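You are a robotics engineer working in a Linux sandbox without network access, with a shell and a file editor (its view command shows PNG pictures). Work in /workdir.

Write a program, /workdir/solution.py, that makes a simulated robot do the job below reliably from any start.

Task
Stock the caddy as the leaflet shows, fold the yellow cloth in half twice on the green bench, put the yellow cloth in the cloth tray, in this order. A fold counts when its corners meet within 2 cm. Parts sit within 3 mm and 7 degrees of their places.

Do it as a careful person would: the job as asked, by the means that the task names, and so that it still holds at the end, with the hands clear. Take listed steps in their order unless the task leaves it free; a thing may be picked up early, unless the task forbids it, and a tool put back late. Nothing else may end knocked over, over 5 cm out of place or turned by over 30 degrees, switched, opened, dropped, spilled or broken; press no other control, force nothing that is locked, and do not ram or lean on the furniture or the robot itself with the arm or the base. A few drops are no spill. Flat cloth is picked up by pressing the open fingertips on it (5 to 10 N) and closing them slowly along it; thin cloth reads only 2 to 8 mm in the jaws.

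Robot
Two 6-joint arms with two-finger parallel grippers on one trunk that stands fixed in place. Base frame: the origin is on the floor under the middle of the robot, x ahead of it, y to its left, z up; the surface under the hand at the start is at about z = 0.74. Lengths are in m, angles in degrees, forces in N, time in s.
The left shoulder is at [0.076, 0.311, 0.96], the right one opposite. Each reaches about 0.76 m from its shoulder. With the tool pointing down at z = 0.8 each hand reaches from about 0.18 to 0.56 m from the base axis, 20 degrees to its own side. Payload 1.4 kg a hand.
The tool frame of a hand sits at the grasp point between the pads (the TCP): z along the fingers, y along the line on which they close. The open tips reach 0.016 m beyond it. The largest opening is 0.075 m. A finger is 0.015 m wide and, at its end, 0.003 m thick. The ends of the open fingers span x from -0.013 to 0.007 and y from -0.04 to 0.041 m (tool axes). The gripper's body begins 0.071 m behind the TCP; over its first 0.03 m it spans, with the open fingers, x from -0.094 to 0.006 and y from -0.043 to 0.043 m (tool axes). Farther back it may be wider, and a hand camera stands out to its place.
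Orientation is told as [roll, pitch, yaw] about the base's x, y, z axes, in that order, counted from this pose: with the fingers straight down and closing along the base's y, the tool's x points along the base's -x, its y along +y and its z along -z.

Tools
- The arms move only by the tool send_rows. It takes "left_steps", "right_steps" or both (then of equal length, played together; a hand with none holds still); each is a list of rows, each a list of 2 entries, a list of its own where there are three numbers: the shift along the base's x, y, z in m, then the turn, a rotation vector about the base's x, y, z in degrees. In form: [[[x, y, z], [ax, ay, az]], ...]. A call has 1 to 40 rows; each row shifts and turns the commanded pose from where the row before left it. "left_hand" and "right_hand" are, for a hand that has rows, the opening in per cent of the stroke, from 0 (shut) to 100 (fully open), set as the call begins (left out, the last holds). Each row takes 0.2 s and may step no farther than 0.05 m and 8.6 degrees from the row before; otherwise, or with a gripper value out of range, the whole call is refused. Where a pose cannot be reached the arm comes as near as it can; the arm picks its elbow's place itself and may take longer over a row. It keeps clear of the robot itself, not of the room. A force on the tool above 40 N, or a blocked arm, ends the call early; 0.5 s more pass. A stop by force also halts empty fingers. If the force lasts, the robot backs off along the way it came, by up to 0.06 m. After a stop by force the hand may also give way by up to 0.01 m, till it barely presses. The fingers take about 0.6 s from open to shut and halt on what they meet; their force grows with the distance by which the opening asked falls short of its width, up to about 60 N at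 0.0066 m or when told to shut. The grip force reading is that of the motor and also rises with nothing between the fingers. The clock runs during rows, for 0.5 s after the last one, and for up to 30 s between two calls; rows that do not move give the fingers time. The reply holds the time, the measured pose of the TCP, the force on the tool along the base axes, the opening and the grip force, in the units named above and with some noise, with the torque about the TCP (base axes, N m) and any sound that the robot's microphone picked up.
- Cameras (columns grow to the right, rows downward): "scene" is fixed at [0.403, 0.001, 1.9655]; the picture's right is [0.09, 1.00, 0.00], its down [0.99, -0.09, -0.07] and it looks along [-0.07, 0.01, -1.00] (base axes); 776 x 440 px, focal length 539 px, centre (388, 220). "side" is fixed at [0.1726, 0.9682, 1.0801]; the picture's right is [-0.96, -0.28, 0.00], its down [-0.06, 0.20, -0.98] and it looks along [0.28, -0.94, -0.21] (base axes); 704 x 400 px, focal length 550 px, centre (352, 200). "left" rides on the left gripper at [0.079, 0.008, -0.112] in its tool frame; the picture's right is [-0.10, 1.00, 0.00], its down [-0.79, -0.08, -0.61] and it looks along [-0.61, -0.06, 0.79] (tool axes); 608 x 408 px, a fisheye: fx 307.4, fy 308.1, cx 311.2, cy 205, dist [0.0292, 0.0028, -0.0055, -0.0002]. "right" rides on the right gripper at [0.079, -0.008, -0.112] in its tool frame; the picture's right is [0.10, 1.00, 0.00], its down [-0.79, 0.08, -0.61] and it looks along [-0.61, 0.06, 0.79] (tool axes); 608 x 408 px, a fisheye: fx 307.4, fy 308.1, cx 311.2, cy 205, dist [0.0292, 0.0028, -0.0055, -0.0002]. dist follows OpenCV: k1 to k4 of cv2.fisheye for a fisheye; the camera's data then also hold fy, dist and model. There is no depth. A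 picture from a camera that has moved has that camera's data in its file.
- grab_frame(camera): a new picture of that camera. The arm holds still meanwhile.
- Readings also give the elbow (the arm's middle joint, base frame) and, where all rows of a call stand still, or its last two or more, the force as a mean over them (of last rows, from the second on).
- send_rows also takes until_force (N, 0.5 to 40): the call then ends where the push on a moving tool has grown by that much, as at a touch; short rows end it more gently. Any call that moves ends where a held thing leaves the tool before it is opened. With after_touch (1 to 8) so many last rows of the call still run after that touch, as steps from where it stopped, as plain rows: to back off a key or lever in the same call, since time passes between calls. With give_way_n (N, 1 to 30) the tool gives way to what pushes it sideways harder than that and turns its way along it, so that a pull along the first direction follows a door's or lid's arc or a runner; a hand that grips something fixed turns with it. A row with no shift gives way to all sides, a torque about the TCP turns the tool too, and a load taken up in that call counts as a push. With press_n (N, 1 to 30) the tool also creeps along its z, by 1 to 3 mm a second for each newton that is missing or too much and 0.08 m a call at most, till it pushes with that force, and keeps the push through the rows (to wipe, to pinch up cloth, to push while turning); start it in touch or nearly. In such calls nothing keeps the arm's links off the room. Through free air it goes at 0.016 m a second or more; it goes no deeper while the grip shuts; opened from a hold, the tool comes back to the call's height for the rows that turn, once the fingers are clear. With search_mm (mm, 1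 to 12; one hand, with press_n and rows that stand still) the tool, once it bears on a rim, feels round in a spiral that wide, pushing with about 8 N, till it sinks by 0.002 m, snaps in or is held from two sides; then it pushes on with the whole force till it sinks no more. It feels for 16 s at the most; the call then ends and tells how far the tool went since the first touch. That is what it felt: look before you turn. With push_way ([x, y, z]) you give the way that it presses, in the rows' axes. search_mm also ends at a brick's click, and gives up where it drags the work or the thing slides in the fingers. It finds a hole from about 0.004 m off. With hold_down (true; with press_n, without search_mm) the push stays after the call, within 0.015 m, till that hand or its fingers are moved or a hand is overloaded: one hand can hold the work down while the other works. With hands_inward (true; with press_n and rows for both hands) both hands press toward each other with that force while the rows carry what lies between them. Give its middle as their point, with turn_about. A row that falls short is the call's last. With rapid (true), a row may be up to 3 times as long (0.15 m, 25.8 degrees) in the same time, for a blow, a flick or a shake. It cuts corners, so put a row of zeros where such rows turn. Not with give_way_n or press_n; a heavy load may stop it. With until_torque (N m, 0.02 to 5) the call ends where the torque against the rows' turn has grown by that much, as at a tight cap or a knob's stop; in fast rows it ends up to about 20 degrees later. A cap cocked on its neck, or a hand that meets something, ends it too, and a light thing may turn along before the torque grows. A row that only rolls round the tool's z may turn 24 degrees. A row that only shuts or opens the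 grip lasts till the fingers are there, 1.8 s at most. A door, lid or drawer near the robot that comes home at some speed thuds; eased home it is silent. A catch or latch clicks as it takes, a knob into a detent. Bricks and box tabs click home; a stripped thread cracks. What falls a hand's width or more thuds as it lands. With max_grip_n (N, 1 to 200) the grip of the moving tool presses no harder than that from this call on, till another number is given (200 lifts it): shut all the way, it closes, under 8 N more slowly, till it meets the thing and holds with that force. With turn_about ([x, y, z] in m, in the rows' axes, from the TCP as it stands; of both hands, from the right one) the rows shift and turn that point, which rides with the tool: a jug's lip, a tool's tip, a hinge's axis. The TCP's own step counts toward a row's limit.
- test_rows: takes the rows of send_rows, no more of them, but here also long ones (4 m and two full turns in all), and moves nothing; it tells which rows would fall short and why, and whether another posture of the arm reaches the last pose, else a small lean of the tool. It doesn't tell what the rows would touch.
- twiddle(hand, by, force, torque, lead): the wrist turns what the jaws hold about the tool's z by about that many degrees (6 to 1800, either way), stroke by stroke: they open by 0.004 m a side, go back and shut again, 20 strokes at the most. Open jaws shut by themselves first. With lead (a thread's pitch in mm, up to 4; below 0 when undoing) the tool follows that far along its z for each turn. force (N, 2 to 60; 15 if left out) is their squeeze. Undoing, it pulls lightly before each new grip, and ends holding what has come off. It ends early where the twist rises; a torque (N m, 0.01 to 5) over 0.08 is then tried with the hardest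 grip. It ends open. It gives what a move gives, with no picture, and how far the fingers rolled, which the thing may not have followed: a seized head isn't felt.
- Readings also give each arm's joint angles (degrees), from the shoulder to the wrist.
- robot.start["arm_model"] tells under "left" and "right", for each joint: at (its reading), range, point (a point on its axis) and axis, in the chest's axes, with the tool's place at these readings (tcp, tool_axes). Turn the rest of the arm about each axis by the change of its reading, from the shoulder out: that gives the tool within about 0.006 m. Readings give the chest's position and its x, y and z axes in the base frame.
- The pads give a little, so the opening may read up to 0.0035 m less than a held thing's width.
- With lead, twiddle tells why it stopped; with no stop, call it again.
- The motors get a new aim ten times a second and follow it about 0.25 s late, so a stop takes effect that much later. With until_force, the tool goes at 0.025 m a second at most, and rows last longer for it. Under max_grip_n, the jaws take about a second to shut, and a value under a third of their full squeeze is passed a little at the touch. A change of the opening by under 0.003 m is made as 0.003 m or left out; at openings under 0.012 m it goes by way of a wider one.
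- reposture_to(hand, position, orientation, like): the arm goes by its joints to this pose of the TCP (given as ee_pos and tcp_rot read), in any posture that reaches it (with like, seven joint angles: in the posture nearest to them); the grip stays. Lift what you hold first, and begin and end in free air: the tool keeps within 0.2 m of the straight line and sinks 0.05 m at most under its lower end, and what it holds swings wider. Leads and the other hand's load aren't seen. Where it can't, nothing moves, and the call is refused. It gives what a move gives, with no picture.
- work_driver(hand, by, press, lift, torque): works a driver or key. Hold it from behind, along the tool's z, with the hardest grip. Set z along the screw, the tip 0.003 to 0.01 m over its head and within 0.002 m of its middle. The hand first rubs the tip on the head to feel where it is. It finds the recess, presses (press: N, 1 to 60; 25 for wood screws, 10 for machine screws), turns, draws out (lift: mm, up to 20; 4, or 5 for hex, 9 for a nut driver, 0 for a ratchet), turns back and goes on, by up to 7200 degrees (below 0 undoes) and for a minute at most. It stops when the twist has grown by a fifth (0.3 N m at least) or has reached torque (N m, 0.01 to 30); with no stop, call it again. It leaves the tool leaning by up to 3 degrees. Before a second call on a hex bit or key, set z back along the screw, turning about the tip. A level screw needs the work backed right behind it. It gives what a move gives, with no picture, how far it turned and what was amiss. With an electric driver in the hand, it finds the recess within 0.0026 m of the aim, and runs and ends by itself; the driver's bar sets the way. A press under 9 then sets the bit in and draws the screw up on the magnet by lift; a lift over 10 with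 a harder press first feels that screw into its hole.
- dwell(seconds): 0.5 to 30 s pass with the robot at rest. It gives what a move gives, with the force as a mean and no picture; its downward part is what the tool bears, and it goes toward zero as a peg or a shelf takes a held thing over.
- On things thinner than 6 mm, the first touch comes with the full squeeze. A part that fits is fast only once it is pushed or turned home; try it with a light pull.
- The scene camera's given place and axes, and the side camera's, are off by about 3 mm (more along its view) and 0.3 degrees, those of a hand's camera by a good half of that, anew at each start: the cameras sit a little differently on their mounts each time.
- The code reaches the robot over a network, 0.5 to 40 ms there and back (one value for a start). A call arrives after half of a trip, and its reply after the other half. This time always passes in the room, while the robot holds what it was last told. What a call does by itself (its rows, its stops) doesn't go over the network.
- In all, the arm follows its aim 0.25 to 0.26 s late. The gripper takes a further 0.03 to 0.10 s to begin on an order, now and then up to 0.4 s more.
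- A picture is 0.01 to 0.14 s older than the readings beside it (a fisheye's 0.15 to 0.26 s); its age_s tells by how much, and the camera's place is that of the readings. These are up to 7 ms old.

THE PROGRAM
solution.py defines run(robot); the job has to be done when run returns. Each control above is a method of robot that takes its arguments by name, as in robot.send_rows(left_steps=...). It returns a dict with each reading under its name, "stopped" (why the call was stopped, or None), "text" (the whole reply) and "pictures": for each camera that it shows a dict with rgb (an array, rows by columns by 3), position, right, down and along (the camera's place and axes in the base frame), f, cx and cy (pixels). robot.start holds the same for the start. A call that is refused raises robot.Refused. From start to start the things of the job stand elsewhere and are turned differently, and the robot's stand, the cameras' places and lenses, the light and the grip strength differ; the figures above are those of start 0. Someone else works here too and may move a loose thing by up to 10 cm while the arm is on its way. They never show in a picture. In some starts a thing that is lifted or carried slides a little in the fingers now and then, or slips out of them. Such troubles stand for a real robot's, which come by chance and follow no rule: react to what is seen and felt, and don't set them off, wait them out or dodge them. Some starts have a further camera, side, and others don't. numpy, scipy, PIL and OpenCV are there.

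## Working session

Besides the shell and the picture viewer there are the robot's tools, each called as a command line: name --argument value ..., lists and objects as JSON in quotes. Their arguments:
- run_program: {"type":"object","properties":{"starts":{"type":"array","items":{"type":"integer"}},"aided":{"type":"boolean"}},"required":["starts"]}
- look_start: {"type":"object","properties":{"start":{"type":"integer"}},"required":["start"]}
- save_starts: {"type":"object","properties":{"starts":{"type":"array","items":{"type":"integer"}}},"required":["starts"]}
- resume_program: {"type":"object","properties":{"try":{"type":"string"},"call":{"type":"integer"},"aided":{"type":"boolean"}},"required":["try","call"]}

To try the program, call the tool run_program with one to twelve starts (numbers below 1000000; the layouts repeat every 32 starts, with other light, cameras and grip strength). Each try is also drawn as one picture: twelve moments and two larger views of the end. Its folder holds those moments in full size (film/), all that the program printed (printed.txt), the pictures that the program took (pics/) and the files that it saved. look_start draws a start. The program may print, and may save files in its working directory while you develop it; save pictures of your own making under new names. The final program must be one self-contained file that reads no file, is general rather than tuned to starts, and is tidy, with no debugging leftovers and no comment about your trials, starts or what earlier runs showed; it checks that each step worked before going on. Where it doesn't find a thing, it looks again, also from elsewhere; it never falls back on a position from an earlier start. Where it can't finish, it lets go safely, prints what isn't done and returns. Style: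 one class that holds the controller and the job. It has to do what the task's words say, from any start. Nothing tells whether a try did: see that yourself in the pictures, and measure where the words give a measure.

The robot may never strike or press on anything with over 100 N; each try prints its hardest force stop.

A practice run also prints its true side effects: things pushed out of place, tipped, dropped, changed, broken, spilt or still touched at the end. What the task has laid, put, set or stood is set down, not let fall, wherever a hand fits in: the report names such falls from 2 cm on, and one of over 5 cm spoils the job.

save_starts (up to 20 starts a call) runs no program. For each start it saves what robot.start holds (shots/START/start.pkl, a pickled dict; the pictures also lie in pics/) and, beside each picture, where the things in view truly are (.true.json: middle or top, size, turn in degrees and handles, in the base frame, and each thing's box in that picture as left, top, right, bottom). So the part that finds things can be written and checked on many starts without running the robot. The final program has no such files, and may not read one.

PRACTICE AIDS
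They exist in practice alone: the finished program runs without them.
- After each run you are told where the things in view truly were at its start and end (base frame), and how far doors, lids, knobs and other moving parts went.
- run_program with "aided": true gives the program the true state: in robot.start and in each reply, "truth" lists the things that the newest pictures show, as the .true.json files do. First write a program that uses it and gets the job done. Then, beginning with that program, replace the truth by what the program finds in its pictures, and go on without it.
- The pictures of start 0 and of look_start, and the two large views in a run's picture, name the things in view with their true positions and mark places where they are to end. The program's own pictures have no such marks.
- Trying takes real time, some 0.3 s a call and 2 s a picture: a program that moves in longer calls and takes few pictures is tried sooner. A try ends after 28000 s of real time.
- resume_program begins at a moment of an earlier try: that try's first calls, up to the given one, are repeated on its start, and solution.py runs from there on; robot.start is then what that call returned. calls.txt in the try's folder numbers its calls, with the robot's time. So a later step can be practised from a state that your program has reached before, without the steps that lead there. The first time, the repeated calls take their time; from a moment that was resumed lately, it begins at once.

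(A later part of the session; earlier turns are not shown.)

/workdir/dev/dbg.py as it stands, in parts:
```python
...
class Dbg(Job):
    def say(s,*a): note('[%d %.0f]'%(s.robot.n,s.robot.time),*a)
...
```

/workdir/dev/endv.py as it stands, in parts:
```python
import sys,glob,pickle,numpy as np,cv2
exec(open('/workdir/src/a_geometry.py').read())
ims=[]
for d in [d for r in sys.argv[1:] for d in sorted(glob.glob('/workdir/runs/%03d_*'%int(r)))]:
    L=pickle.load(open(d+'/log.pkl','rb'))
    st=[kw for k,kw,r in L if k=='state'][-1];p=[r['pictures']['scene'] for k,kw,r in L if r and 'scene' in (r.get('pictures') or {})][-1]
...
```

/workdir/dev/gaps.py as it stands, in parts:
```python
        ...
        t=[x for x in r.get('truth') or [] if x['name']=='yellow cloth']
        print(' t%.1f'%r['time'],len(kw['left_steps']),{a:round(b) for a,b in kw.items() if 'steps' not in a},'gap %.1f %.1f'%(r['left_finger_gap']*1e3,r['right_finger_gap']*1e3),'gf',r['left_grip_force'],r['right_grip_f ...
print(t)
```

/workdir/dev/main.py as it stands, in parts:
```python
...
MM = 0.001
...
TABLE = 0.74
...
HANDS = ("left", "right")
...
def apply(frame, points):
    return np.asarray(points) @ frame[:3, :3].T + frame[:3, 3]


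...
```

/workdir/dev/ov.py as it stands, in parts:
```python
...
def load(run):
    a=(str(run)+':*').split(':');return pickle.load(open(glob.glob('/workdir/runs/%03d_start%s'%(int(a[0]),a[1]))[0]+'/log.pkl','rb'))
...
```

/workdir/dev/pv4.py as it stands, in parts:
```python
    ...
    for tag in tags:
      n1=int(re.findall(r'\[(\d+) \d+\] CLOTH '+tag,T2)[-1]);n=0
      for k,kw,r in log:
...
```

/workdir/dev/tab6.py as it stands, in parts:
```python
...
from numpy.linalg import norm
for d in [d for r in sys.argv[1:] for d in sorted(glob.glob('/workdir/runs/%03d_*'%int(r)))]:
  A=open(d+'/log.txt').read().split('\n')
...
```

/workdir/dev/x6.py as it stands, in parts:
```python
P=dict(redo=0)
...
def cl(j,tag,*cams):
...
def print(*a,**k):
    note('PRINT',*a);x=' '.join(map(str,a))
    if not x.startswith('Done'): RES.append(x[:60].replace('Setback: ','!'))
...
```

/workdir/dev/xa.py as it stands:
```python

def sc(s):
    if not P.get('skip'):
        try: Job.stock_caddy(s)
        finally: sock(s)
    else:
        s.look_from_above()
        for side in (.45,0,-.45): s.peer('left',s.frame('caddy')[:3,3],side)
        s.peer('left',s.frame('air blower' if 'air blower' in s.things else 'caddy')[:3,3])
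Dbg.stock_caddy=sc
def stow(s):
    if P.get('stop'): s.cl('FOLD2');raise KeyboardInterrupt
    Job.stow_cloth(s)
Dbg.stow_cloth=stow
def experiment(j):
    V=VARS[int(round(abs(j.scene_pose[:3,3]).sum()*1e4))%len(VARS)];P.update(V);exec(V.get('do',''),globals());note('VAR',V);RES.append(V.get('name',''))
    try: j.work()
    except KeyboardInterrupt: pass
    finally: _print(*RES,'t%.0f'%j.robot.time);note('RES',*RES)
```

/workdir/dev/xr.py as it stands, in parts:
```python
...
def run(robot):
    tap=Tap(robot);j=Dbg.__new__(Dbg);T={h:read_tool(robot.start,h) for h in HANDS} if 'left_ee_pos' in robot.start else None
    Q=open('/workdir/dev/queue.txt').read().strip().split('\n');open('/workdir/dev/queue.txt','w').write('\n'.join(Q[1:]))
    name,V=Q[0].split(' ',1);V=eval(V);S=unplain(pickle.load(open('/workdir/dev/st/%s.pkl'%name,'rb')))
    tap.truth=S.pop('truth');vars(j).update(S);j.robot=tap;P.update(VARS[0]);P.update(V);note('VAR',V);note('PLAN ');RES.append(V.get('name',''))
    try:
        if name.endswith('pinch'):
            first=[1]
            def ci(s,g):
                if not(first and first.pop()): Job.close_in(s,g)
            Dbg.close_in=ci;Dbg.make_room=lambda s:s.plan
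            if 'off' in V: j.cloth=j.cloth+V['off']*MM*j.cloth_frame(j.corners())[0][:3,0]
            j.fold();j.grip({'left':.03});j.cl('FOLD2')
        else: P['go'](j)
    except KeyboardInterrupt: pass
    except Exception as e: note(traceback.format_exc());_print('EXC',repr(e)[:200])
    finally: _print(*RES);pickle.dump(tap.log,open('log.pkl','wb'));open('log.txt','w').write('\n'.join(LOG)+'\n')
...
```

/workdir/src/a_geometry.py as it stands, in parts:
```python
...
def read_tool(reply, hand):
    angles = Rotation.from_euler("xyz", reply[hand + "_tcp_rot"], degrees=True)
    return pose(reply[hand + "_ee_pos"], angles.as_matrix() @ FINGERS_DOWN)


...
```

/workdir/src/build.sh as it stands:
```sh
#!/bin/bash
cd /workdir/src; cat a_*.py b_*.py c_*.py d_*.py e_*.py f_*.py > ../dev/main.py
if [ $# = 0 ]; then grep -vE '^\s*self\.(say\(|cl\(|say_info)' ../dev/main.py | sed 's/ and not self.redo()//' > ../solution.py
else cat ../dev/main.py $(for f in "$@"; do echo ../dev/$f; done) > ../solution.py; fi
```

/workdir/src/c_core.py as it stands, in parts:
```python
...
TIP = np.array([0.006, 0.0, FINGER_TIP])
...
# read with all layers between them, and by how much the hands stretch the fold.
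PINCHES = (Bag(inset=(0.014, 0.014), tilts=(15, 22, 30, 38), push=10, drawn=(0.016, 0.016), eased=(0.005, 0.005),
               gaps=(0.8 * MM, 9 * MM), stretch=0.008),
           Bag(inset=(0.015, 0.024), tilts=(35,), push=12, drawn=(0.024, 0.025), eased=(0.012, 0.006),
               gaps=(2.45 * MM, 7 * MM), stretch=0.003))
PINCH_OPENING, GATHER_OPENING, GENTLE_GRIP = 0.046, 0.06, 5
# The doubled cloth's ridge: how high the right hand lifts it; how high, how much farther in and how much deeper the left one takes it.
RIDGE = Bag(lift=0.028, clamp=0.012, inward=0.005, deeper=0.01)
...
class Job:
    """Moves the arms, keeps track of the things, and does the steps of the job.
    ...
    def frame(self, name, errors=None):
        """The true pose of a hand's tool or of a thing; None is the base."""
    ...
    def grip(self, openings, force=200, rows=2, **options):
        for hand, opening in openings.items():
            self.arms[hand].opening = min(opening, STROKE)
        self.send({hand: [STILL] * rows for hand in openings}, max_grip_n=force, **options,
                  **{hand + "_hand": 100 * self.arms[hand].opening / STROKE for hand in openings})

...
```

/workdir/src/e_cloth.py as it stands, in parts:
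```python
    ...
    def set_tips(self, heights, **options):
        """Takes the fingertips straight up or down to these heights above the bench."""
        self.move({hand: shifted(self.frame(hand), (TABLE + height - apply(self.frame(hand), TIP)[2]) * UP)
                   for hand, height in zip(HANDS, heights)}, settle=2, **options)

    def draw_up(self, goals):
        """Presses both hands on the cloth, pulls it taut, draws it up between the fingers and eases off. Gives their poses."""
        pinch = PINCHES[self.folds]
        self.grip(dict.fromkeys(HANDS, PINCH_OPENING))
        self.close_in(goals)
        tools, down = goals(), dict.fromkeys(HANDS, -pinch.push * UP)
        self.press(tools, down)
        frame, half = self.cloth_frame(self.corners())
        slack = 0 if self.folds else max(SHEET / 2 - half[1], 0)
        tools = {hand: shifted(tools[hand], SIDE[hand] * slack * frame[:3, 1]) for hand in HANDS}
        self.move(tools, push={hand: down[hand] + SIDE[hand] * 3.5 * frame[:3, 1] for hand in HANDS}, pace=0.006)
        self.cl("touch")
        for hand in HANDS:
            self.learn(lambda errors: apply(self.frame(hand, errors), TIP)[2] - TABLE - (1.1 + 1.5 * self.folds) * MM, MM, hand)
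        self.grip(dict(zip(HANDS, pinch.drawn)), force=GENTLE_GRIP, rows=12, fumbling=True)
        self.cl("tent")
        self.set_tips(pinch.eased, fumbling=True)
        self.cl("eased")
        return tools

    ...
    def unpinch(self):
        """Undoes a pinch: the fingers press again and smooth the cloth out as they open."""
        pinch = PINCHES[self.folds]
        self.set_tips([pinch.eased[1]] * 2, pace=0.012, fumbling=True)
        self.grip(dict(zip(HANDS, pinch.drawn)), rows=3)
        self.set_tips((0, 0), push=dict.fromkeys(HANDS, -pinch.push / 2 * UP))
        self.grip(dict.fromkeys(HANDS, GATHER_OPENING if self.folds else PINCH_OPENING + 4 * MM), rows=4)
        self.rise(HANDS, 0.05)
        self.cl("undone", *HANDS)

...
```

View /workdir/v/a.png

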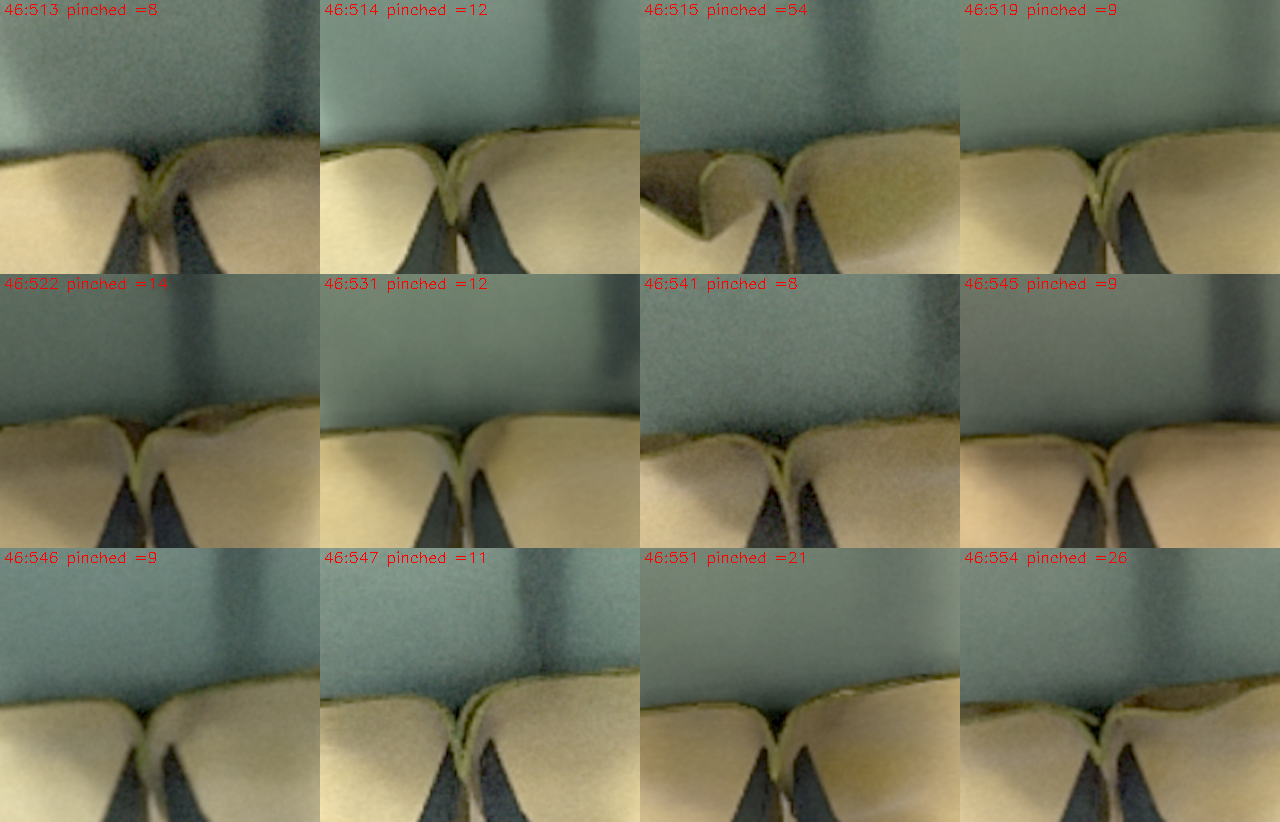

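```bash
cd /workdir/src; python - <<'E'
s=open('c_core.py').read()
s=s.replace("push=10, drawn","push=10, opening=0.046, drawn").replace("push=12, drawn","push=12, opening=0.046, drawn").replace("PINCH_OPENING, GATHER_OPENING, GENTLE_GRIP = 0.046, 0.06, 5","GATHER_OPENING, GENTLE_GRIP = 0.06, 5")
open('c_core.py','w').write(s)
s=open('e_cloth.py').read()
s=s.replace("dict.fromkeys(HANDS, PINCH_OPENING)","dict.fromkeys(HANDS, pinch.opening)").replace("GATHER_OPENING if self.folds else PINCH_OPENING + 4 * MM","pinch.opening + 4 * MM")
open('e_cloth.py','w').write(s)
E
cd ../dev; cat > xb.py <<'E'

def pinch(s,goals):
    if not s.folds or 'W' not in P: return Job.pinch(s,goals)
    w,d,hl,hr,stage=P['W'];p=PINCHES[1];p.opening=w*MM;p.drawn=(d*MM,d*MM);p.eased=(hl*MM,hr*MM)
    RIDGE.inward=0;RIDGE.lift=0.008;RIDGE.deeper=(hr-hl)*MM
    if stage: p.eased=(0.002,0.007)
    tools=s.draw_up(goals)
    if stage:
        s.grip({'right':0},force=5,rows=5,fumbling=True);s.grip({'right':0},fumbling=True)
        s.set_tips((hl*MM,hr*MM),fumbling=True)
    s.say('TIPS',*['%.1f'%(apply(s.frame(h),TIP)[2]*1000-740) for h in HANDS])
    s.cl('arch',*HANDS)
    s.grip(dict.fromkeys(['left'] if stage else HANDS,0),force=5,rows=5,fumbling=True);s.cl('soft')
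    s.grip(dict.fromkeys(HANDS,0),fumbling=True)
    s.say("PINCH", *["%s soft 0 firm %.1f %s" % (hand, s.arms[hand].gap * 1000, s.arms[hand].force) for hand in HANDS])
    s.cl('pinched',*HANDS);return True
Dbg.pinch=pinch
E
cat > v_.py <<'E'
B=dict(skip=1,stop=1)
VARS=[dict(B,name='W37',W=(75,37,17,12,0)),dict(B,name='W30',W=(75,30,19,14,0)),dict(B,name='W44',W=(75,44,16,12,0)),dict(B,name='S37',W=(75,37,17,17,1))]
E
cd ../src; ./build.sh dbg.py x6.py xa.py xb.py v_.py; cd ../dev; OMP_NUM_THREADS=1 timeout 500 python fake.py 29; grep -E "TIPS|Trace|Error" /tmp/log.txt; grep -E "^\[" ../runs/049_start578/log.txt | grep -vE "SIGHT|look (left|right)" | cut -c1-70 | head -60; for d in ../runs/049* ../runs/050*; do echo -n "$(( ${d#*_start} % 32 )):$(grep -o '\[[0-9 ]*\] CLOTH FOLD2' $d/log.txt | awk '{print $2}') "; done
```

```text
W37 FOLD2 408 t179
[63 152] TIPS 23.1 17.8
[4 7] look scene 1.4s 
[4 7] find caddy () {} True [552.4 307.  739.9] ['cad 0.81/0.81/1.1']
[4 7] find tray () {} True [ 422.6 -247.7  740. ] ['tra 0.72/0.72/1.8'
[4 7] find tissue pack () {} True [621.2 458.9 740. ] ['tis 0.88/0.87/
[4 7] find dropper bottle () {} True [442.7 422.1 740. ] ['dro 0.84/0.
[4 7] find air blower () {} True [371.4 267.4 740. ] ['air 0.97/0.96/1
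[4 7] find finger cot jar () {} True [321.2 427.7 740. ] ['fin 0.86/0.
[4 7] find swab tube () {} True [444.6 326.4 740. ] ['swa 0.81/0.78/0.
[4 7] find inspection torch () {} True [351.6 332.7 740. ] ['ins 0.82/
[14 28] look scene 2.3s cad 0.81/0.80/1.1; tra 0.73/0.73/2.0; tis 0.86
[24 42] look scene 1.5s cad 0.81/0.81/1.0; tra 0.73/0.73/1.8; tis 0.86
[24 42] CLOTH survey [[302, 188, 741], [291, -108, 741], [587, -103, 7
[24 42] HERE 13.1 [443.2  35.8] -2 [300.3 282.3]
[24 42] PLAN 13.1 [384.   58.1] [15, 15]
[37 61] CLOTH touch [[302, 189, 741], [291, -109, 741], [582, -113, 74
[38 66] CLOTH tent [[317, 189, 741], [306, -110, 741], [565, -120, 741
[39 67] RELIEF 3.6 3.2
[39 67] CLOTH eased [[314, 185, 741], [306, -112, 741], [566, -120, 74
[40 70] CLOTH soft [[314, 185, 741], [306, -113, 741], [565, -120, 741
[41 71] PINCH left soft 0 firm 2.0 [-0.2 -1.1 -0.1] right soft 0 firm 
[43 71] CLOTH pinched [[314, 185, 741], [306, -113, 741], [565, -120, 
[46 77] CLOTH lifted [[576, 197, 761], [567, -101, 757], [581, -102, 7
[48 84] CLOTH laid [[524, 198, 741], [514, -100, 741], [510, -100, 743
[54 98] look scene 1.2s cad 0.81/0.81/0.9; tra 0.70/0.70/2.8; tis 0.86
[54 98] SPANS [299.2 151. ]
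[56 99] look scene 1.2s cad 0.81/0.80/0.9; tra 0.71/0.71/2.4; tis 0.86
[56 99] CLOTH survey [[524, 198, 741], [514, -100, 741], [510, -100, 7
[56 99] HERE inf [444.1  52.8] -92 [299. 151.]
[56 99] SLIDE 5.8 [440.  20.] 0
[63 124] look scene 1.5s cad 0.81/0.80/0.8; tra 0.72/0.71/2.2; tis 0.8
[63 124] CLOTH survey [[300, 101, 741], [598, 77, 741], [597, 72, 743]
[63 124] HERE 4.3 [442.2  16.4] -4 [301.5 149.1]
[63 124] PLAN 4.3 [400.8  -0.4] [35, 35]
[76 144] CLOTH touch [[301, 101, 741], [598, 77, 741], [598, 73, 743],
[77 148] CLOTH tent [[313, 102, 741], [588, 78, 741], [587, 74, 743], 
[78 150] RELIEF 6.7 5.2
[78 150] CLOTH eased [[308, 101, 741], [587, 77, 741], [586, 73, 743],
[82 154] CLOTH arch [[308, 95, 741], [585, 69, 741], [584, 66, 743], [
[83 160] CLOTH soft [[328, 103, 741], [564, 86, 741], [563, 84, 743], 
[84 160] PINCH left soft 0 firm 3.5 [ 2.7  0.  -0.6] right soft 0 firm
[86 160] CLOTH pinched [[328, 103, 741], [564, 86, 741], [563, 84, 743
[89 167] CLOTH lifted [[610, 49, 758], [614, 49, 758], [616, 57, 771],
[91 173] CLOTH laid [[546, 57, 743], [547, 58, 745], [538, 66, 746], [
[96 184] look scene 1.6s cad 0.81/0.80/0.8; tra 0.72/0.71/2.1; tis 0.8
[96 184] SPANS [155.6 151.6]
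[96 184] CLOTH FOLD2 [[547, 57, 743], [548, 57, 745], [540, 65, 746], 
2:184] 3:184] 7:192] 29:187] 2:188] 3:180] 7:180] 29:188] 2:186] 3:182] 7:226] 29:190] 1:207] 2:204] 3:196] 7:198] 10:215] 19:224] 29:190] 2:192] 3:179] 7:189] 10:216] 29:188] 
```

```bash
cd /workdir/dev; head -1 ../runs/049_start578/log.txt; grep -h RELIEF ../runs/049*/log.txt ../runs/050*/log.txt | awk '{printf "%s/%s  ", $4,$5}'; echo; cat > hz.py <<'E'
import sys,glob,re,pickle
exec(open('/workdir/src/a_geometry.py').read())
for d in [d for r in sys.argv[1:] for d in sorted(glob.glob('/workdir/runs/%03d_*'%int(r)))]:
    A=open(d+'/log.txt').read();B=A[A.index('\nF1'):];L=[r for k,kw,r in pickle.load(open(d+'/log.pkl','rb')) if k!='state'];out=d[-12:]
    z=lambda n,h:apply(read_tool(L[n],h),(0.006,0,0.016))[2]*1000
    n0=int(re.search(r'\[(\d+) \d+\] CLOTH touch',B).group(1))
    for t in('tent','eased','arch','soft'):
        n=int(re.search(r'\[(\d+) \d+\] CLOTH '+t,B).group(1))
        while 'left_ee_pos' not in L[n]: n-=1
        out+=' %s %4.1f %4.1f g%4.1f'%(t,*[z(n,h)-z(n0,h) for h in HANDS],L[n]['left_finger_gap']*1000)
    print(out,re.search(r'FOLD2 (\d+)',A[A.index('RES'):]).group(1))
E
OMP_NUM_THREADS=1 timeout 500 python hz.py 049 051
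```

```text
VAR {'skip': 1, 'stop': 1, 'inset': ((0.014, 0.014), (0.015, 0.024)), 'w': (0.046, 0.046), 'tent': ((0.016, 0.016), (0.024, 0.025)), 'lift': ((0.005, 0.005), (0.012, 0.006)), 'stretch': (0.008, 0.003), 'name': 'h25', 'ridge': (0.025, 0.016, 0.008, 0, 0.0)}
3.6/3.2  6.7/5.2  3.8/4.7  6.9/7.3  3.8/3.7  10.1/7.2  4.4/2.2  6.8/5.4  3.8/3.2  7.2/6.1  3.3/4.2  7.6/7.2  2.8/4.4  9.6/6.0  4.6/3.1  7.9/4.7  3.3/4.2  10.6/8.3  3.4/4.4  8.5/7.2  4.9/3.0  10.6/4.9  7.7/5.3  4.2/3.8  8.6/6.8  4.6/4.0  8.8/7.4  4.3/4.0  9.5/5.8  4.9/4.4  9.3/8.4  3.8/4.1  7.9/6.5  4.9/2.9  12.8/4.9  3.7/4.1  11.1/6.5  4.9/1.7  11.2/4.1  4.2/3.6  10.2/5.7  3.9/4.5  7.2/7.1  3.4/3.3  8.6/6.0  3.9/3.3  7.7/6.5  4.1/3.3  9.4/4.5  
049_start578 tent  0.0  0.1 g23.9 eased  7.0  5.0 g23.7 arch 12.6 21.4 g59.6 soft 14.9 22.0 g 4.3 11
049_start579 tent  0.1 -0.0 g23.5 eased  5.4  6.9 g23.1 arch 12.7 22.4 g59.8 soft 14.2 22.8 g 4.8 12
049_start583 tent -0.1 -0.0 g24.0 eased  8.1  5.2 g24.0 arch 13.8 18.8 g60.1 soft 17.7 19.0 g 5.1 11
049_start605 tent  0.2 -0.0 g24.2 eased  7.3  5.1 g23.8 arch 17.7 40.8 g59.8 soft 19.7 41.2 g 4.2 9
049_start610 tent  0.0  0.1 g24.4 eased  6.8  5.6 g24.2 arch 29.1 65.3 g60.1 soft 31.6 65.7 g 5.3 11
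049_start611 tent  0.2 -0.2 g23.9 eased  6.3  6.4 g23.6 arch 11.3 21.3 g59.5 soft 12.9 21.4 g 4.3 10
049_start615 tent -0.0 -0.1 g22.8 eased  7.1  4.3 g22.4 arch 31.6 67.8 g60.4 soft 32.0 68.4 g 4.6 30
049_start637 tent -0.1  0.6 g23.7 eased  6.7  5.7 g24.0 arch 11.5 24.8 g60.0 soft 13.6 25.3 g 4.8 11
049_start642 tent  0.1  0.0 g22.3 eased  9.3  8.4 g25.1 arch 18.3 45.0 g60.1 soft 19.2 45.1 g 4.4 15
049_start643 tent -0.0  0.1 g24.2 eased  6.9  7.5 g23.8 arch 18.1 40.5 g59.8 soft 20.6 40.8 g14.4 46
049_start647 tent  4.2  3.9 g21.8 eased  9.0  4.3 g25.0 arch 16.7 42.4 g59.9 soft 20.4 42.9 g 0.0 12
049_start669 tent -0.1  0.1 g22.4 eased  9.4  5.9 g25.2 arch 32.6 65.8 g60.0 soft 35.4 67.1 g 2.6 87
051_start741 tent  0.1  0.1 g23.4 eased  6.5  3.7 g23.1 arch 11.7 22.7 g60.2 soft 15.3 23.2 g 4.4 8
051_start744 tent  0.0 -0.0 g23.2 eased  7.1  5.0 g23.0 arch  7.9 24.9 g59.9 soft  7.0 25.2 g 3.6 31
051_start749 tent  5.6  3.5 g23.7 eased  8.3  3.3 g23.7 arch  7.7 24.9 g59.8 soft  7.8 25.1 g 4.4 38
051_start753 tent  4.3  2.6 g24.1 eased  8.3  3.3 g24.1 arch  8.6 24.9 g60.2 soft  9.1 25.3 g 4.2 31
051_start756 tent  0.0  0.3 g22.9 eased  3.6  4.9 g22.6 arch  4.9 22.9 g60.5 soft  5.7 23.4 g 2.2 57
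051_start757 tent  3.5  3.5 g24.3 eased  6.0  3.4 g24.3 arch  8.6 22.3 g60.2 soft  9.1 23.0 g 4.7 9
051_start758 tent -0.1 -0.4 g23.9 eased  8.0  6.8 g23.6 arch 12.9 24.6 g59.5 soft 12.0 25.3 g13.3 7
051_start759 tent -0.2 -0.3 g22.2 eased  8.0  7.0 g25.0 arch 11.2 26.9 g60.0 soft  9.7 27.6 g 7.0 12
051_start760 tent -0.1 -0.0 g24.1 eased  6.4  7.2 g23.8 arch 10.1 23.2 g59.8 soft 11.1 23.8 g 4.8 99
051_start761 tent -0.2 -0.1 g24.1 eased  5.6  4.6 g23.8 arch  8.5 25.8 g59.7 soft  8.9 26.3 g 4.3 27
051_start762 tent -0.2  0.1 g24.3 eased  8.4  3.5 g23.9 arch  9.1 25.6 g60.0 soft 10.4 25.8 g 4.9 9
051_start763 tent -0.3 -0.0 g24.1 eased  7.9  5.6 g24.0 arch 10.3 26.9 g59.8 soft 10.7 27.3 g 4.1 24
```

```bash
cd /workdir/dev; python - <<'E'
s=open('xb.py').read()
s=s.replace("    s.say('TIPS'","""    tips=lambda:np.array([apply(s.frame(h),TIP)[2]-TABLE for h in HANDS])
    s.say('TIPS0',tips()*1000);want=np.array([hl,hr])*MM
    if (want-tips()).max()>1.5*MM: s.set_tips(np.maximum(2*want-tips(),want),fumbling=True)
    s.say('TIPS'""")
s=s.replace("s.cl('soft')","s.cl('soft');s.say('TIPS2',tips()*1000)")
open('xb.py','w').write(s)
E
cat > v_.py <<'E'
B=dict(skip=1,stop=1)
VARS=[dict(B,name='W37',W=(75,37,16,12,0)),dict(B,name='W30',W=(75,30,18,14,0)),dict(B,name='W44',W=(75,44,14,11,0)),dict(B,name='S37',W=(75,37,16,16,1))]
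E
cd ../src; ./build.sh dbg.py x6.py xa.py xb.py v_.py; cd ../dev; OMP_NUM_THREADS=1 timeout 500 python fake.py 29; grep -E "TIPS|Trace|Error" /tmp/log.txt
```

```text
W37 FOLD2 408 t179
[63 152] TIPS0 [22.1 17.8]
[63 152] TIPS 22.1 17.8
[66 154] TIPS2 [22.1 17.8]
```

run_program --starts '[770,771,775,797,802,803,807,829,834,835,839,861]' --aided true

```text
start 770: the program ran to its end; ended at 184 s after 95 calls; force stops 0; side effects: none; picture: runs/052_start770/film.png
truly, at the start (base frame, m): caddy middle [0.548, 0.305, 0.757], turned -89.0 degrees; blue tissue pack middle [0.617, 0.46, 0.775], turned 7.0 degrees; red air blower middle [0.368, 0.268, 0.797], turned -15.0 degrees; dropper bottle middle [0.439, 0.423, 0.787], turned 166.0 degrees; purple inspection torch middle [0.349, 0.333, 0.775], turned 126.0 degrees; swab tube middle [0.441, 0.327, 0.779], turned 150.0 degrees; finger cot jar middle [0.318, 0.428, 0.77], turned 28.0 degrees; yellow cloth middle [0.444, 0.034, 0.742], its own corners [[0.302, 0.188, 0.741], [0.291, -0.108, 0.741], [0.587, -0.103, 0.741], [0.597, 0.163, 0.741]], 94% lying open; green bench top [0.63, 0.05, 0.74], turned 90.0 degrees; cloth tray top [0.417, -0.247, 0.744], turned 113.0 degrees; cloth tray middle [0.417, -0.247, 0.751], turned -67.0 degrees
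truly, at the end (base frame, m): caddy middle [0.548, 0.305, 0.757], turned -89.0 degrees; blue tissue pack middle [0.617, 0.46, 0.775], turned 7.0 degrees; red air blower middle [0.368, 0.268, 0.797], turned -15.0 degrees; dropper bottle middle [0.439, 0.423, 0.787], turned 166.0 degrees; purple inspection torch middle [0.349, 0.333, 0.775], turned 126.0 degrees; swab tube middle [0.441, 0.327, 0.779], turned 150.0 degrees; finger cot jar middle [0.318, 0.428, 0.77], turned 28.0 degrees; yellow cloth middle [0.454, -0.006, 0.745], its own corners [[0.533, 0.062, 0.743], [0.534, 0.053, 0.745], [0.53, 0.056, 0.746], [0.526, 0.057, 0.741]], 26% lying open; green bench top [0.63, 0.05, 0.74], turned 90.0 degrees; cloth tray top [0.417, -0.25, 0.744], turned 113.0 degrees; cloth tray middle [0.417, -0.25, 0.751], turned -67.0 degrees
W37 FOLD2 9 t184

start 771: the program ran to its end; ended at 182 s after 96 calls; force stops 0; side effects: none; picture: runs/052_start771/film.png
truly, at the start (base frame, m): caddy middle [0.551, 0.327, 0.757], turned 92.0 degrees; blue tissue pack middle [0.369, 0.578, 0.775], turned -3.0 degrees; red air blower middle [0.496, 0.544, 0.797], turned -48.0 degrees; dropper bottle middle [0.377, 0.332, 0.787], turned 12.0 degrees; purple inspection torch middle [0.445, 0.308, 0.775], turned 104.0 degrees; swab tube middle [0.417, 0.39, 0.779], turned 87.0 degrees; finger cot jar middle [0.325, 0.434, 0.77], turned 38.0 degrees; yellow cloth middle [0.471, 0.031, 0.742], its own corners [[0.326, 0.181, 0.741], [0.321, -0.115, 0.741], [0.617, -0.104, 0.741], [0.622, 0.163, 0.741]], 95% lying open; green bench top [0.68, 0.05, 0.74], turned 90.0 degrees; cloth tray top [0.537, -0.242, 0.744], turned 102.0 degrees; cloth tray middle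 [0.537, -0.242, 0.751], turned -78.0 degrees
truly, at the end (base frame, m): caddy middle [0.551, 0.327, 0.757], turned 92.0 degrees; blue tissue pack middle [0.369, 0.578, 0.775], turned -3.0 degrees; red air blower middle [0.496, 0.544, 0.797], turned -48.0 degrees; dropper bottle middle [0.377, 0.332, 0.787], turned 12.0 degrees; purple inspection torch middle [0.445, 0.308, 0.775], turned 104.0 degrees; swab tube middle [0.417, 0.39, 0.779], turned 87.0 degrees; finger cot jar middle [0.325, 0.434, 0.77], turned 38.0 degrees; yellow cloth middle [0.474, -0.029, 0.745], its own corners [[0.537, 0.002, 0.741], [0.572, -0.015, 0.742], [0.538, 0.051, 0.745], [0.535, 0.05, 0.741]], 31% lying open; green bench top [0.68, 0.05, 0.74], turned 90.0 degrees; cloth tray top [0.537, -0.242, 0.744], turned 102.0 degrees
W30 !its corners do not meet. Not done: fold the cloth in half twice; its corners do not m FOLD2 74 t182

start 775: the program ran to its end; ended at 187 s after 98 calls; force stops 0; side effects: none; picture: runs/052_start775/film.png
truly, at the start (base frame, m): caddy middle [0.574, 0.314, 0.757], turned 98.0 degrees; blue tissue pack middle [0.458, 0.481, 0.775], turned 38.0 degrees; red air blower middle [0.371, 0.548, 0.797], turned 51.0 degrees; dropper bottle middle [0.38, 0.383, 0.787], turned 57.0 degrees; purple inspection torch middle [0.302, 0.396, 0.775], turned -173.0 degrees; swab tube middle [0.286, 0.45, 0.779], turned 27.0 degrees; finger cot jar middle [0.385, 0.454, 0.77], turned -137.0 degrees; yellow cloth middle [0.488, 0.025, 0.742], its own corners [[0.329, 0.161, 0.741], [0.353, -0.134, 0.741], [0.646, -0.095, 0.741], [0.625, 0.171, 0.741]], 95% lying open; green bench top [0.63, 0.05, 0.74], turned 90.0 degrees; cloth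 tray top [0.421, -0.315, 0.744], turned 101.0 degrees; cloth tray middle [0.421, -0.315, 0.751], turned -79.0 degrees
truly, at the end (base frame, m): caddy middle [0.574, 0.314, 0.757], turned 98.0 degrees; blue tissue pack middle [0.458, 0.481, 0.775], turned 38.0 degrees; red air blower middle [0.371, 0.548, 0.797], turned 51.0 degrees; dropper bottle middle [0.38, 0.383, 0.787], turned 57.0 degrees; purple inspection torch middle [0.302, 0.396, 0.775], turned -173.0 degrees; swab tube middle [0.286, 0.45, 0.779], turned 27.0 degrees; finger cot jar middle [0.385, 0.454, 0.77], turned -137.0 degrees; yellow cloth middle [0.452, -0.03, 0.743], its own corners [[0.546, 0.011, 0.743], [0.546, 0.007, 0.745], [0.54, 0.014, 0.746], [0.538, 0.016, 0.741]], 27% lying open; green bench top [0.63, 0.05, 0.74], turned 90.0 degrees; cloth tray top [0.421, -0.315, 0.744], turned 101.0 degrees; cloth tray middle [0.421, -0.315, 0.751], turned -79.0 degrees
S37 FOLD2 12 t187

start 797: the program ran to its end; ended at 188 s after 96 calls; force stops 0; side effects: none; picture: runs/052_start797/film.png
truly, at the start (base frame, m): caddy middle [0.535, 0.373, 0.757], turned -53.0 degrees; blue tissue pack middle [0.345, 0.459, 0.775], turned 62.0 degrees; red air blower middle [0.509, 0.14, 0.797], turned 52.0 degrees; dropper bottle middle [0.343, 0.284, 0.787], turned 119.0 degrees; purple inspection torch middle [0.33, 0.197, 0.775], turned -144.0 degrees; swab tube middle [0.423, 0.214, 0.779], turned 150.0 degrees; finger cot jar middle [0.249, 0.204, 0.77], turned 116.0 degrees; yellow cloth middle [0.425, -0.063, 0.742], its own corners [[0.256, 0.06, 0.741], [0.303, -0.232, 0.741], [0.592, -0.171, 0.741], [0.551, 0.093, 0.741]], 95% lying open; green bench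 top [0.63, -0.05, 0.74], turned 90.0 degrees; cloth tray top [0.536, -0.376, 0.744], turned 111.0 degrees; cloth tray middle [0.536, -0.376, 0.751], turned -69.0 degrees
truly, at the end (base frame, m): caddy middle [0.535, 0.373, 0.757], turned -53.0 degrees; blue tissue pack middle [0.345, 0.459, 0.775], turned 62.0 degrees; red air blower middle [0.509, 0.14, 0.797], turned 52.0 degrees; dropper bottle middle [0.343, 0.284, 0.787], turned 119.0 degrees; purple inspection torch middle [0.33, 0.197, 0.775], turned -144.0 degrees; swab tube middle [0.423, 0.214, 0.779], turned 150.0 degrees; finger cot jar middle [0.249, 0.204, 0.77], turned 116.0 degrees; yellow cloth middle [0.449, -0.052, 0.744], its own corners [[0.554, -0.017, 0.742], [0.533, -0.008, 0.745], [0.532, -0.009, 0.746], [0.535, -0.002, 0.741]], 28% lying open; green bench top [0.63, -0.05, 0.74], turned 90.0 degrees; cloth tray top [0.536, -0.376, 0.744], turned 111.0 degrees; cloth tray middle [0.536, -0.376, 0.751], turned -69.0 degrees
W44 FOLD2 24 t188

start 802: the program ran to its end; ended at 201 s after 101 calls; force stops 0; side effects: none; picture: runs/052_start802/film.png
truly, at the start (base frame, m): caddy middle [0.547, 0.305, 0.757], turned -89.0 degrees; blue tissue pack middle [0.617, 0.46, 0.775], turned 7.0 degrees; red air blower middle [0.368, 0.268, 0.797], turned -15.0 degrees; dropper bottle middle [0.439, 0.423, 0.787], turned 166.0 degrees; purple inspection torch middle [0.349, 0.333, 0.775], turned 126.0 degrees; swab tube middle [0.441, 0.327, 0.779], turned 150.0 degrees; finger cot jar middle [0.318, 0.428, 0.77], turned 28.0 degrees; yellow cloth middle [0.444, 0.035, 0.742], its own corners [[0.302, 0.188, 0.741], [0.291, -0.108, 0.741], [0.587, -0.103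, 0.741], [0.597, 0.163, 0.741]], 94% lying open; green bench top [0.63, 0.05, 0.74], turned 90.0 degrees; cloth tray top [0.417, -0.247, 0.744], turned 113.0 degrees; cloth tray middle [0.417, -0.247, 0.751], turned -67.0 degrees
truly, at the end (base frame, m): caddy middle [0.547, 0.305, 0.757], turned -89.0 degrees; blue tissue pack middle [0.617, 0.46, 0.775], turned 7.0 degrees; red air blower middle [0.368, 0.268, 0.797], turned -15.0 degrees; dropper bottle middle [0.439, 0.423, 0.787], turned 166.0 degrees; purple inspection torch middle [0.349, 0.333, 0.775], turned 126.0 degrees; swab tube middle [0.441, 0.327, 0.779], turned 150.0 degrees; finger cot jar middle [0.318, 0.428, 0.77], turned 28.0 degrees; yellow cloth middle [0.46, -0.002, 0.744], its own corners [[0.531, 0.068, 0.743], [0.558, 0.033, 0.742], [0.533, 0.068, 0.744], [0.527, 0.066, 0.741]], 28% lying open; green bench top [0.63, 0.05, 0.74], turned 90.0 degrees; cloth tray top [0.417, -0.247, 0.744], turned 113.0 degrees; cloth tray middle [0.417, -0.247, 0.751], turned -67.0 degrees
W44 FOLD2 45 t201

start 803: the program ran to its end; ended at 176 s after 94 calls; force stops 0; side effects: none; picture: runs/052_start803/film.png
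truly, at the start (base frame, m): caddy middle [0.551, 0.327, 0.757], turned 92.0 degrees; blue tissue pack middle [0.369, 0.579, 0.775], turned -3.0 degrees; red air blower middle [0.496, 0.544, 0.797], turned -48.0 degrees; dropper bottle middle [0.377, 0.333, 0.787], turned 12.0 degrees; purple inspection torch middle [0.444, 0.308, 0.775], turned 104.0 degrees; swab tube middle [0.417, 0.39, 0.779], turned 87.0 degrees; finger cot jar middle [0.325, 0.434, 0.77], turned 38.0 degrees; yellow cloth middle [0.471, 0.031, 0.742], its own corners [[0.326, 0.182, 0.741], [0.321, -0.114, 0.741], [0.617, -0.104, 0.741], [0.622, 0.163, 0.741]], 95% lying open; green bench top [0.68, 0.05, 0.74], turned 90.0 degrees; cloth tray top [0.537, -0.241, 0.744], turned 102.0 degrees; cloth tray middle [0.537, -0.241, 0.751], turned -78.0 degrees
truly, at the end (base frame, m): caddy middle [0.551, 0.327, 0.757], turned 92.0 degrees; blue tissue pack middle [0.369, 0.579, 0.775], turned -3.0 degrees; red air blower middle [0.496, 0.544, 0.797], turned -48.0 degrees; dropper bottle middle [0.377, 0.333, 0.787], turned 12.0 degrees; purple inspection torch middle [0.444, 0.308, 0.775], turned 104.0 degrees; swab tube middle [0.417, 0.39, 0.779], turned 87.0 degrees; finger cot jar middle [0.325, 0.434, 0.77], turned 38.0 degrees; yellow cloth middle [0.446, -0.003, 0.744], its own corners [[0.524, 0.063, 0.743], [0.524, 0.062, 0.745], [0.517, 0.067, 0.746], [0.515, 0.064, 0.741]], 27% lying open; green bench top [0.68, 0.05, 0.74], turned 90.0 degrees; cloth tray top [0.537, -0.241, 0.744], turned 102.0 degrees
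W30 FOLD2 10 t176

start 807: the program ran to its end; ended at 188 s after 95 calls; force stops 0; side effects: none; picture: runs/052_start807/film.png
truly, at the start (base frame, m): caddy middle [0.574, 0.314, 0.757], turned 98.0 degrees; blue tissue pack middle [0.458, 0.481, 0.775], turned 38.0 degrees; red air blower middle [0.371, 0.548, 0.797], turned 51.0 degrees; dropper bottle middle [0.38, 0.383, 0.787], turned 57.0 degrees; purple inspection torch middle [0.302, 0.396, 0.775], turned -173.0 degrees; swab tube middle [0.286, 0.45, 0.779], turned 27.0 degrees; finger cot jar middle [0.385, 0.454, 0.77], turned -137.0 degrees; yellow cloth middle [0.488, 0.025, 0.742], its own corners [[0.329, 0.161, 0.741], [0.353, -0.134, 0.741], [0.646, -0.095, 0.741], [0.625, 0.171, 0.741]], 95% lying open; green bench top [0.63, 0.05, 0.74], turned 90.0 degrees; cloth tray top [0.421, -0.315, 0.744], turned 101.0 degrees; cloth tray middle [0.421, -0.315, 0.751], turned -79.0 degrees
truly, at the end (base frame, m): caddy middle [0.574, 0.314, 0.757], turned 98.0 degrees; blue tissue pack middle [0.458, 0.481, 0.775], turned 38.0 degrees; red air blower middle [0.371, 0.548, 0.797], turned 51.0 degrees; dropper bottle middle [0.38, 0.383, 0.787], turned 57.0 degrees; purple inspection torch middle [0.302, 0.396, 0.775], turned -173.0 degrees; swab tube middle [0.286, 0.45, 0.779], turned 27.0 degrees; finger cot jar middle [0.385, 0.454, 0.77], turned -137.0 degrees; yellow cloth middle [0.462, -0.033, 0.744], its own corners [[0.553, -0.004, 0.741], [0.565, 0.011, 0.741], [0.549, 0.028, 0.741], [0.539, 0.002, 0.741]], 30% lying open; green bench top [0.63, 0.05, 0.74], turned 90.0 degrees; cloth tray top [0.421, -0.315, 0.744], turned 101.0 degrees; cloth tray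 middle [0.421, -0.315, 0.751], turned -79.0 degrees
W44 FOLD2 32 t188

start 829: the program ran to its end; ended at 187 s after 95 calls; force stops 0; side effects: none; picture: runs/052_start829/film.png
truly, at the start (base frame, m): caddy middle [0.534, 0.373, 0.757], turned -53.0 degrees; blue tissue pack middle [0.345, 0.459, 0.775], turned 62.0 degrees; red air blower middle [0.509, 0.14, 0.797], turned 52.0 degrees; dropper bottle middle [0.343, 0.284, 0.787], turned 119.0 degrees; purple inspection torch middle [0.33, 0.197, 0.775], turned -144.0 degrees; swab tube middle [0.423, 0.214, 0.779], turned 150.0 degrees; finger cot jar middle [0.249, 0.204, 0.77], turned 116.0 degrees; yellow cloth middle [0.425, -0.063, 0.742], its own corners [[0.256, 0.06, 0.741], [0.303, -0.232, 0.741], [0.592, -0.171, 0.741], [0.551, 0.093, 0.741]], 95% lying open; green bench top [0.63, -0.05, 0.74], turned 90.0 degrees; cloth tray top [0.536, -0.376, 0.744], turned 111.0 degrees; cloth tray middle [0.536, -0.376, 0.751], turned -69.0 degrees
truly, at the end (base frame, m): caddy middle [0.534, 0.373, 0.757], turned -53.0 degrees; blue tissue pack middle [0.345, 0.459, 0.775], turned 62.0 degrees; red air blower middle [0.509, 0.14, 0.797], turned 52.0 degrees; dropper bottle middle [0.343, 0.284, 0.787], turned 119.0 degrees; purple inspection torch middle [0.33, 0.197, 0.775], turned -144.0 degrees; swab tube middle [0.423, 0.214, 0.779], turned 150.0 degrees; finger cot jar middle [0.249, 0.204, 0.77], turned 116.0 degrees; yellow cloth middle [0.453, -0.049, 0.744], its own corners [[0.526, 0.0, 0.742], [0.557, 0.002, 0.741], [0.538, 0.017, 0.744], [0.521, -0.006, 0.741]], 30% lying open; green bench top [0.63, -0.05, 0.74], turned 90.0 degrees; cloth tray top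 [0.536, -0.376, 0.744], turned 111.0 degrees; cloth tray middle [0.536, -0.376, 0.751], turned -69.0 degrees
W44 FOLD2 36 t187

start 834: the program ran to its end; ended at 183 s after 94 calls; force stops 0; side effects: none; picture: runs/052_start834/film.png
truly, at the start (base frame, m): caddy middle [0.548, 0.305, 0.757], turned -89.0 degrees; blue tissue pack middle [0.617, 0.46, 0.775], turned 7.0 degrees; red air blower middle [0.368, 0.268, 0.797], turned -15.0 degrees; dropper bottle middle [0.439, 0.423, 0.787], turned 166.0 degrees; purple inspection torch middle [0.349, 0.333, 0.775], turned 126.0 degrees; swab tube middle [0.441, 0.327, 0.779], turned 150.0 degrees; finger cot jar middle [0.318, 0.428, 0.77], turned 28.0 degrees; yellow cloth middle [0.444, 0.034, 0.742], its own corners [[0.302, 0.188, 0.741], [0.291, -0.108, 0.741], [0.587, -0.103, 0.741], [0.597, 0.163, 0.741]], 94% lying open; green bench top [0.63, 0.05, 0.74], turned 90.0 degrees; cloth tray top [0.417, -0.247, 0.744], turned 113.0 degrees; cloth tray middle [0.417, -0.247, 0.751], turned -67.0 degrees
truly, at the end (base frame, m): caddy middle [0.548, 0.305, 0.757], turned -89.0 degrees; blue tissue pack middle [0.617, 0.46, 0.775], turned 7.0 degrees; red air blower middle [0.368, 0.268, 0.797], turned -15.0 degrees; dropper bottle middle [0.439, 0.423, 0.787], turned 166.0 degrees; purple inspection torch middle [0.349, 0.333, 0.775], turned 126.0 degrees; swab tube middle [0.441, 0.327, 0.779], turned 150.0 degrees; finger cot jar middle [0.318, 0.428, 0.77], turned 28.0 degrees; yellow cloth middle [0.462, -0.004, 0.743], its own corners [[0.543, 0.057, 0.743], [0.543, 0.057, 0.745], [0.537, 0.062, 0.746], [0.536, 0.06, 0.741]], 27% lying open; green bench top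 [0.63, 0.05, 0.74], turned 90.0 degrees; cloth tray top [0.417, -0.25, 0.744], turned 113.0 degrees; cloth tray middle [0.417, -0.25, 0.751], turned -67.0 degrees
W30 FOLD2 8 t183

start 835: the program ran to its end; ended at 180 s after 94 calls; force stops 0; side effects: none; picture: runs/052_start835/film.png
truly, at the start (base frame, m): caddy middle [0.551, 0.327, 0.757], turned 92.0 degrees; blue tissue pack middle [0.369, 0.578, 0.775], turned -3.0 degrees; red air blower middle [0.496, 0.544, 0.797], turned -48.0 degrees; dropper bottle middle [0.377, 0.332, 0.787], turned 12.0 degrees; purple inspection torch middle [0.445, 0.308, 0.775], turned 104.0 degrees; swab tube middle [0.417, 0.39, 0.779], turned 87.0 degrees; finger cot jar middle [0.325, 0.434, 0.77], turned 38.0 degrees; yellow cloth middle [0.471, 0.031, 0.742], its own corners [[0.326, 0.181, 0.741], [0.321, -0.115, 0.741], [0.617, -0.104, 0.741], [0.622, 0.163, 0.741]], 95% lying open; green bench top [0.68, 0.05, 0.74], turned 90.0 degrees; cloth tray top [0.537, -0.242, 0.744], turned 102.0 degrees; cloth tray middle [0.537, -0.242, 0.751], turned -78.0 degrees
truly, at the end (base frame, m): caddy middle [0.551, 0.327, 0.757], turned 92.0 degrees; blue tissue pack middle [0.369, 0.578, 0.775], turned -3.0 degrees; red air blower middle [0.496, 0.544, 0.797], turned -48.0 degrees; dropper bottle middle [0.377, 0.332, 0.787], turned 12.0 degrees; purple inspection torch middle [0.445, 0.308, 0.775], turned 104.0 degrees; swab tube middle [0.417, 0.39, 0.779], turned 87.0 degrees; finger cot jar middle [0.325, 0.434, 0.77], turned 38.0 degrees; yellow cloth middle [0.447, -0.017, 0.745], its own corners [[0.511, 0.058, 0.743], [0.527, 0.047, 0.746], [0.511, 0.059, 0.746], [0.506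, 0.058, 0.741]], 28% lying open; green bench top [0.68, 0.05, 0.74], turned 90.0 degrees; cloth tray top [0.537, -0.242, 0.744], turned 102.0 degrees
W44 FOLD2 24 t180

start 839: the program ran to its end; ended at 183 s after 95 calls; force stops 0; side effects: none; picture: runs/052_start839/film.png
truly, at the start (base frame, m): caddy middle [0.574, 0.314, 0.757], turned 98.0 degrees; blue tissue pack middle [0.458, 0.481, 0.775], turned 38.0 degrees; red air blower middle [0.371, 0.548, 0.797], turned 51.0 degrees; dropper bottle middle [0.38, 0.383, 0.787], turned 57.0 degrees; purple inspection torch middle [0.302, 0.396, 0.775], turned -173.0 degrees; swab tube middle [0.286, 0.45, 0.779], turned 27.0 degrees; finger cot jar middle [0.385, 0.454, 0.77], turned -137.0 degrees; yellow cloth middle [0.488, 0.025, 0.742], its own corners [[0.329, 0.161, 0.741], [0.353, -0.134, 0.741], [0.646, -0.095, 0.741], [0.625, 0.171, 0.741]], 95% lying open; green bench top [0.63, 0.05, 0.74], turned 90.0 degrees; cloth tray top [0.421, -0.315, 0.744], turned 101.0 degrees; cloth tray middle [0.421, -0.315, 0.751], turned -79.0 degrees
truly, at the end (base frame, m): caddy middle [0.574, 0.314, 0.757], turned 98.0 degrees; blue tissue pack middle [0.458, 0.481, 0.775], turned 38.0 degrees; red air blower middle [0.371, 0.548, 0.797], turned 51.0 degrees; dropper bottle middle [0.38, 0.383, 0.787], turned 57.0 degrees; purple inspection torch middle [0.302, 0.396, 0.775], turned -173.0 degrees; swab tube middle [0.286, 0.45, 0.779], turned 27.0 degrees; finger cot jar middle [0.385, 0.454, 0.77], turned -137.0 degrees; yellow cloth middle [0.459, -0.023, 0.744], its own corners [[0.549, 0.013, 0.743], [0.555, 0.025, 0.744], [0.548, 0.032, 0.745], [0.541, 0.014, 0.741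]], 28% lying open; green bench top [0.63, 0.05, 0.74], turned 90.0 degrees; cloth tray top [0.421, -0.315, 0.744], turned 101.0 degrees; cloth tray middle [0.421, -0.315, 0.751], turned -79.0 degrees
W37 FOLD2 19 t183

start 861: the program ran to its end; ended at 188 s after 96 calls; force stops 0; side effects: none; picture: runs/052_start861/film.png
truly, at the start (base frame, m): caddy middle [0.534, 0.373, 0.757], turned -53.0 degrees; blue tissue pack middle [0.345, 0.459, 0.775], turned 62.0 degrees; red air blower middle [0.509, 0.14, 0.797], turned 52.0 degrees; dropper bottle middle [0.343, 0.284, 0.787], turned 119.0 degrees; purple inspection torch middle [0.33, 0.197, 0.775], turned -144.0 degrees; swab tube middle [0.423, 0.214, 0.779], turned 150.0 degrees; finger cot jar middle [0.249, 0.204, 0.77], turned 116.0 degrees; yellow cloth middle [0.425, -0.063, 0.742], its own corners [[0.256, 0.06, 0.741], [0.303, -0.232, 0.741], [0.592, -0.171, 0.741], [0.551, 0.093, 0.741]], 95% lying open; green bench top [0.63, -0.05, 0.74], turned 90.0 degrees; cloth tray top [0.536, -0.376, 0.744], turned 111.0 degrees
truly, at the end (base frame, m): caddy middle [0.534, 0.373, 0.757], turned -53.0 degrees; blue tissue pack middle [0.345, 0.459, 0.775], turned 62.0 degrees; red air blower middle [0.509, 0.14, 0.797], turned 52.0 degrees; dropper bottle middle [0.343, 0.284, 0.787], turned 119.0 degrees; purple inspection torch middle [0.33, 0.197, 0.775], turned -144.0 degrees; swab tube middle [0.423, 0.214, 0.779], turned 150.0 degrees; finger cot jar middle [0.249, 0.204, 0.77], turned 116.0 degrees; yellow cloth middle [0.457, -0.046, 0.744], its own corners [[0.538, 0.008, 0.743], [0.553, -0.001, 0.743], [0.544, 0.002, 0.746], [0.534, 0.009, 0.741]],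 27% lying open; green bench top [0.63, -0.05, 0.74], turned 90.0 degrees; cloth tray top [0.536, -0.376, 0.744], turned 111.0 degrees; cloth tray middle [0.536, -0.376, 0.751], turned -69.0 degrees
W44 FOLD2 21 t188
```

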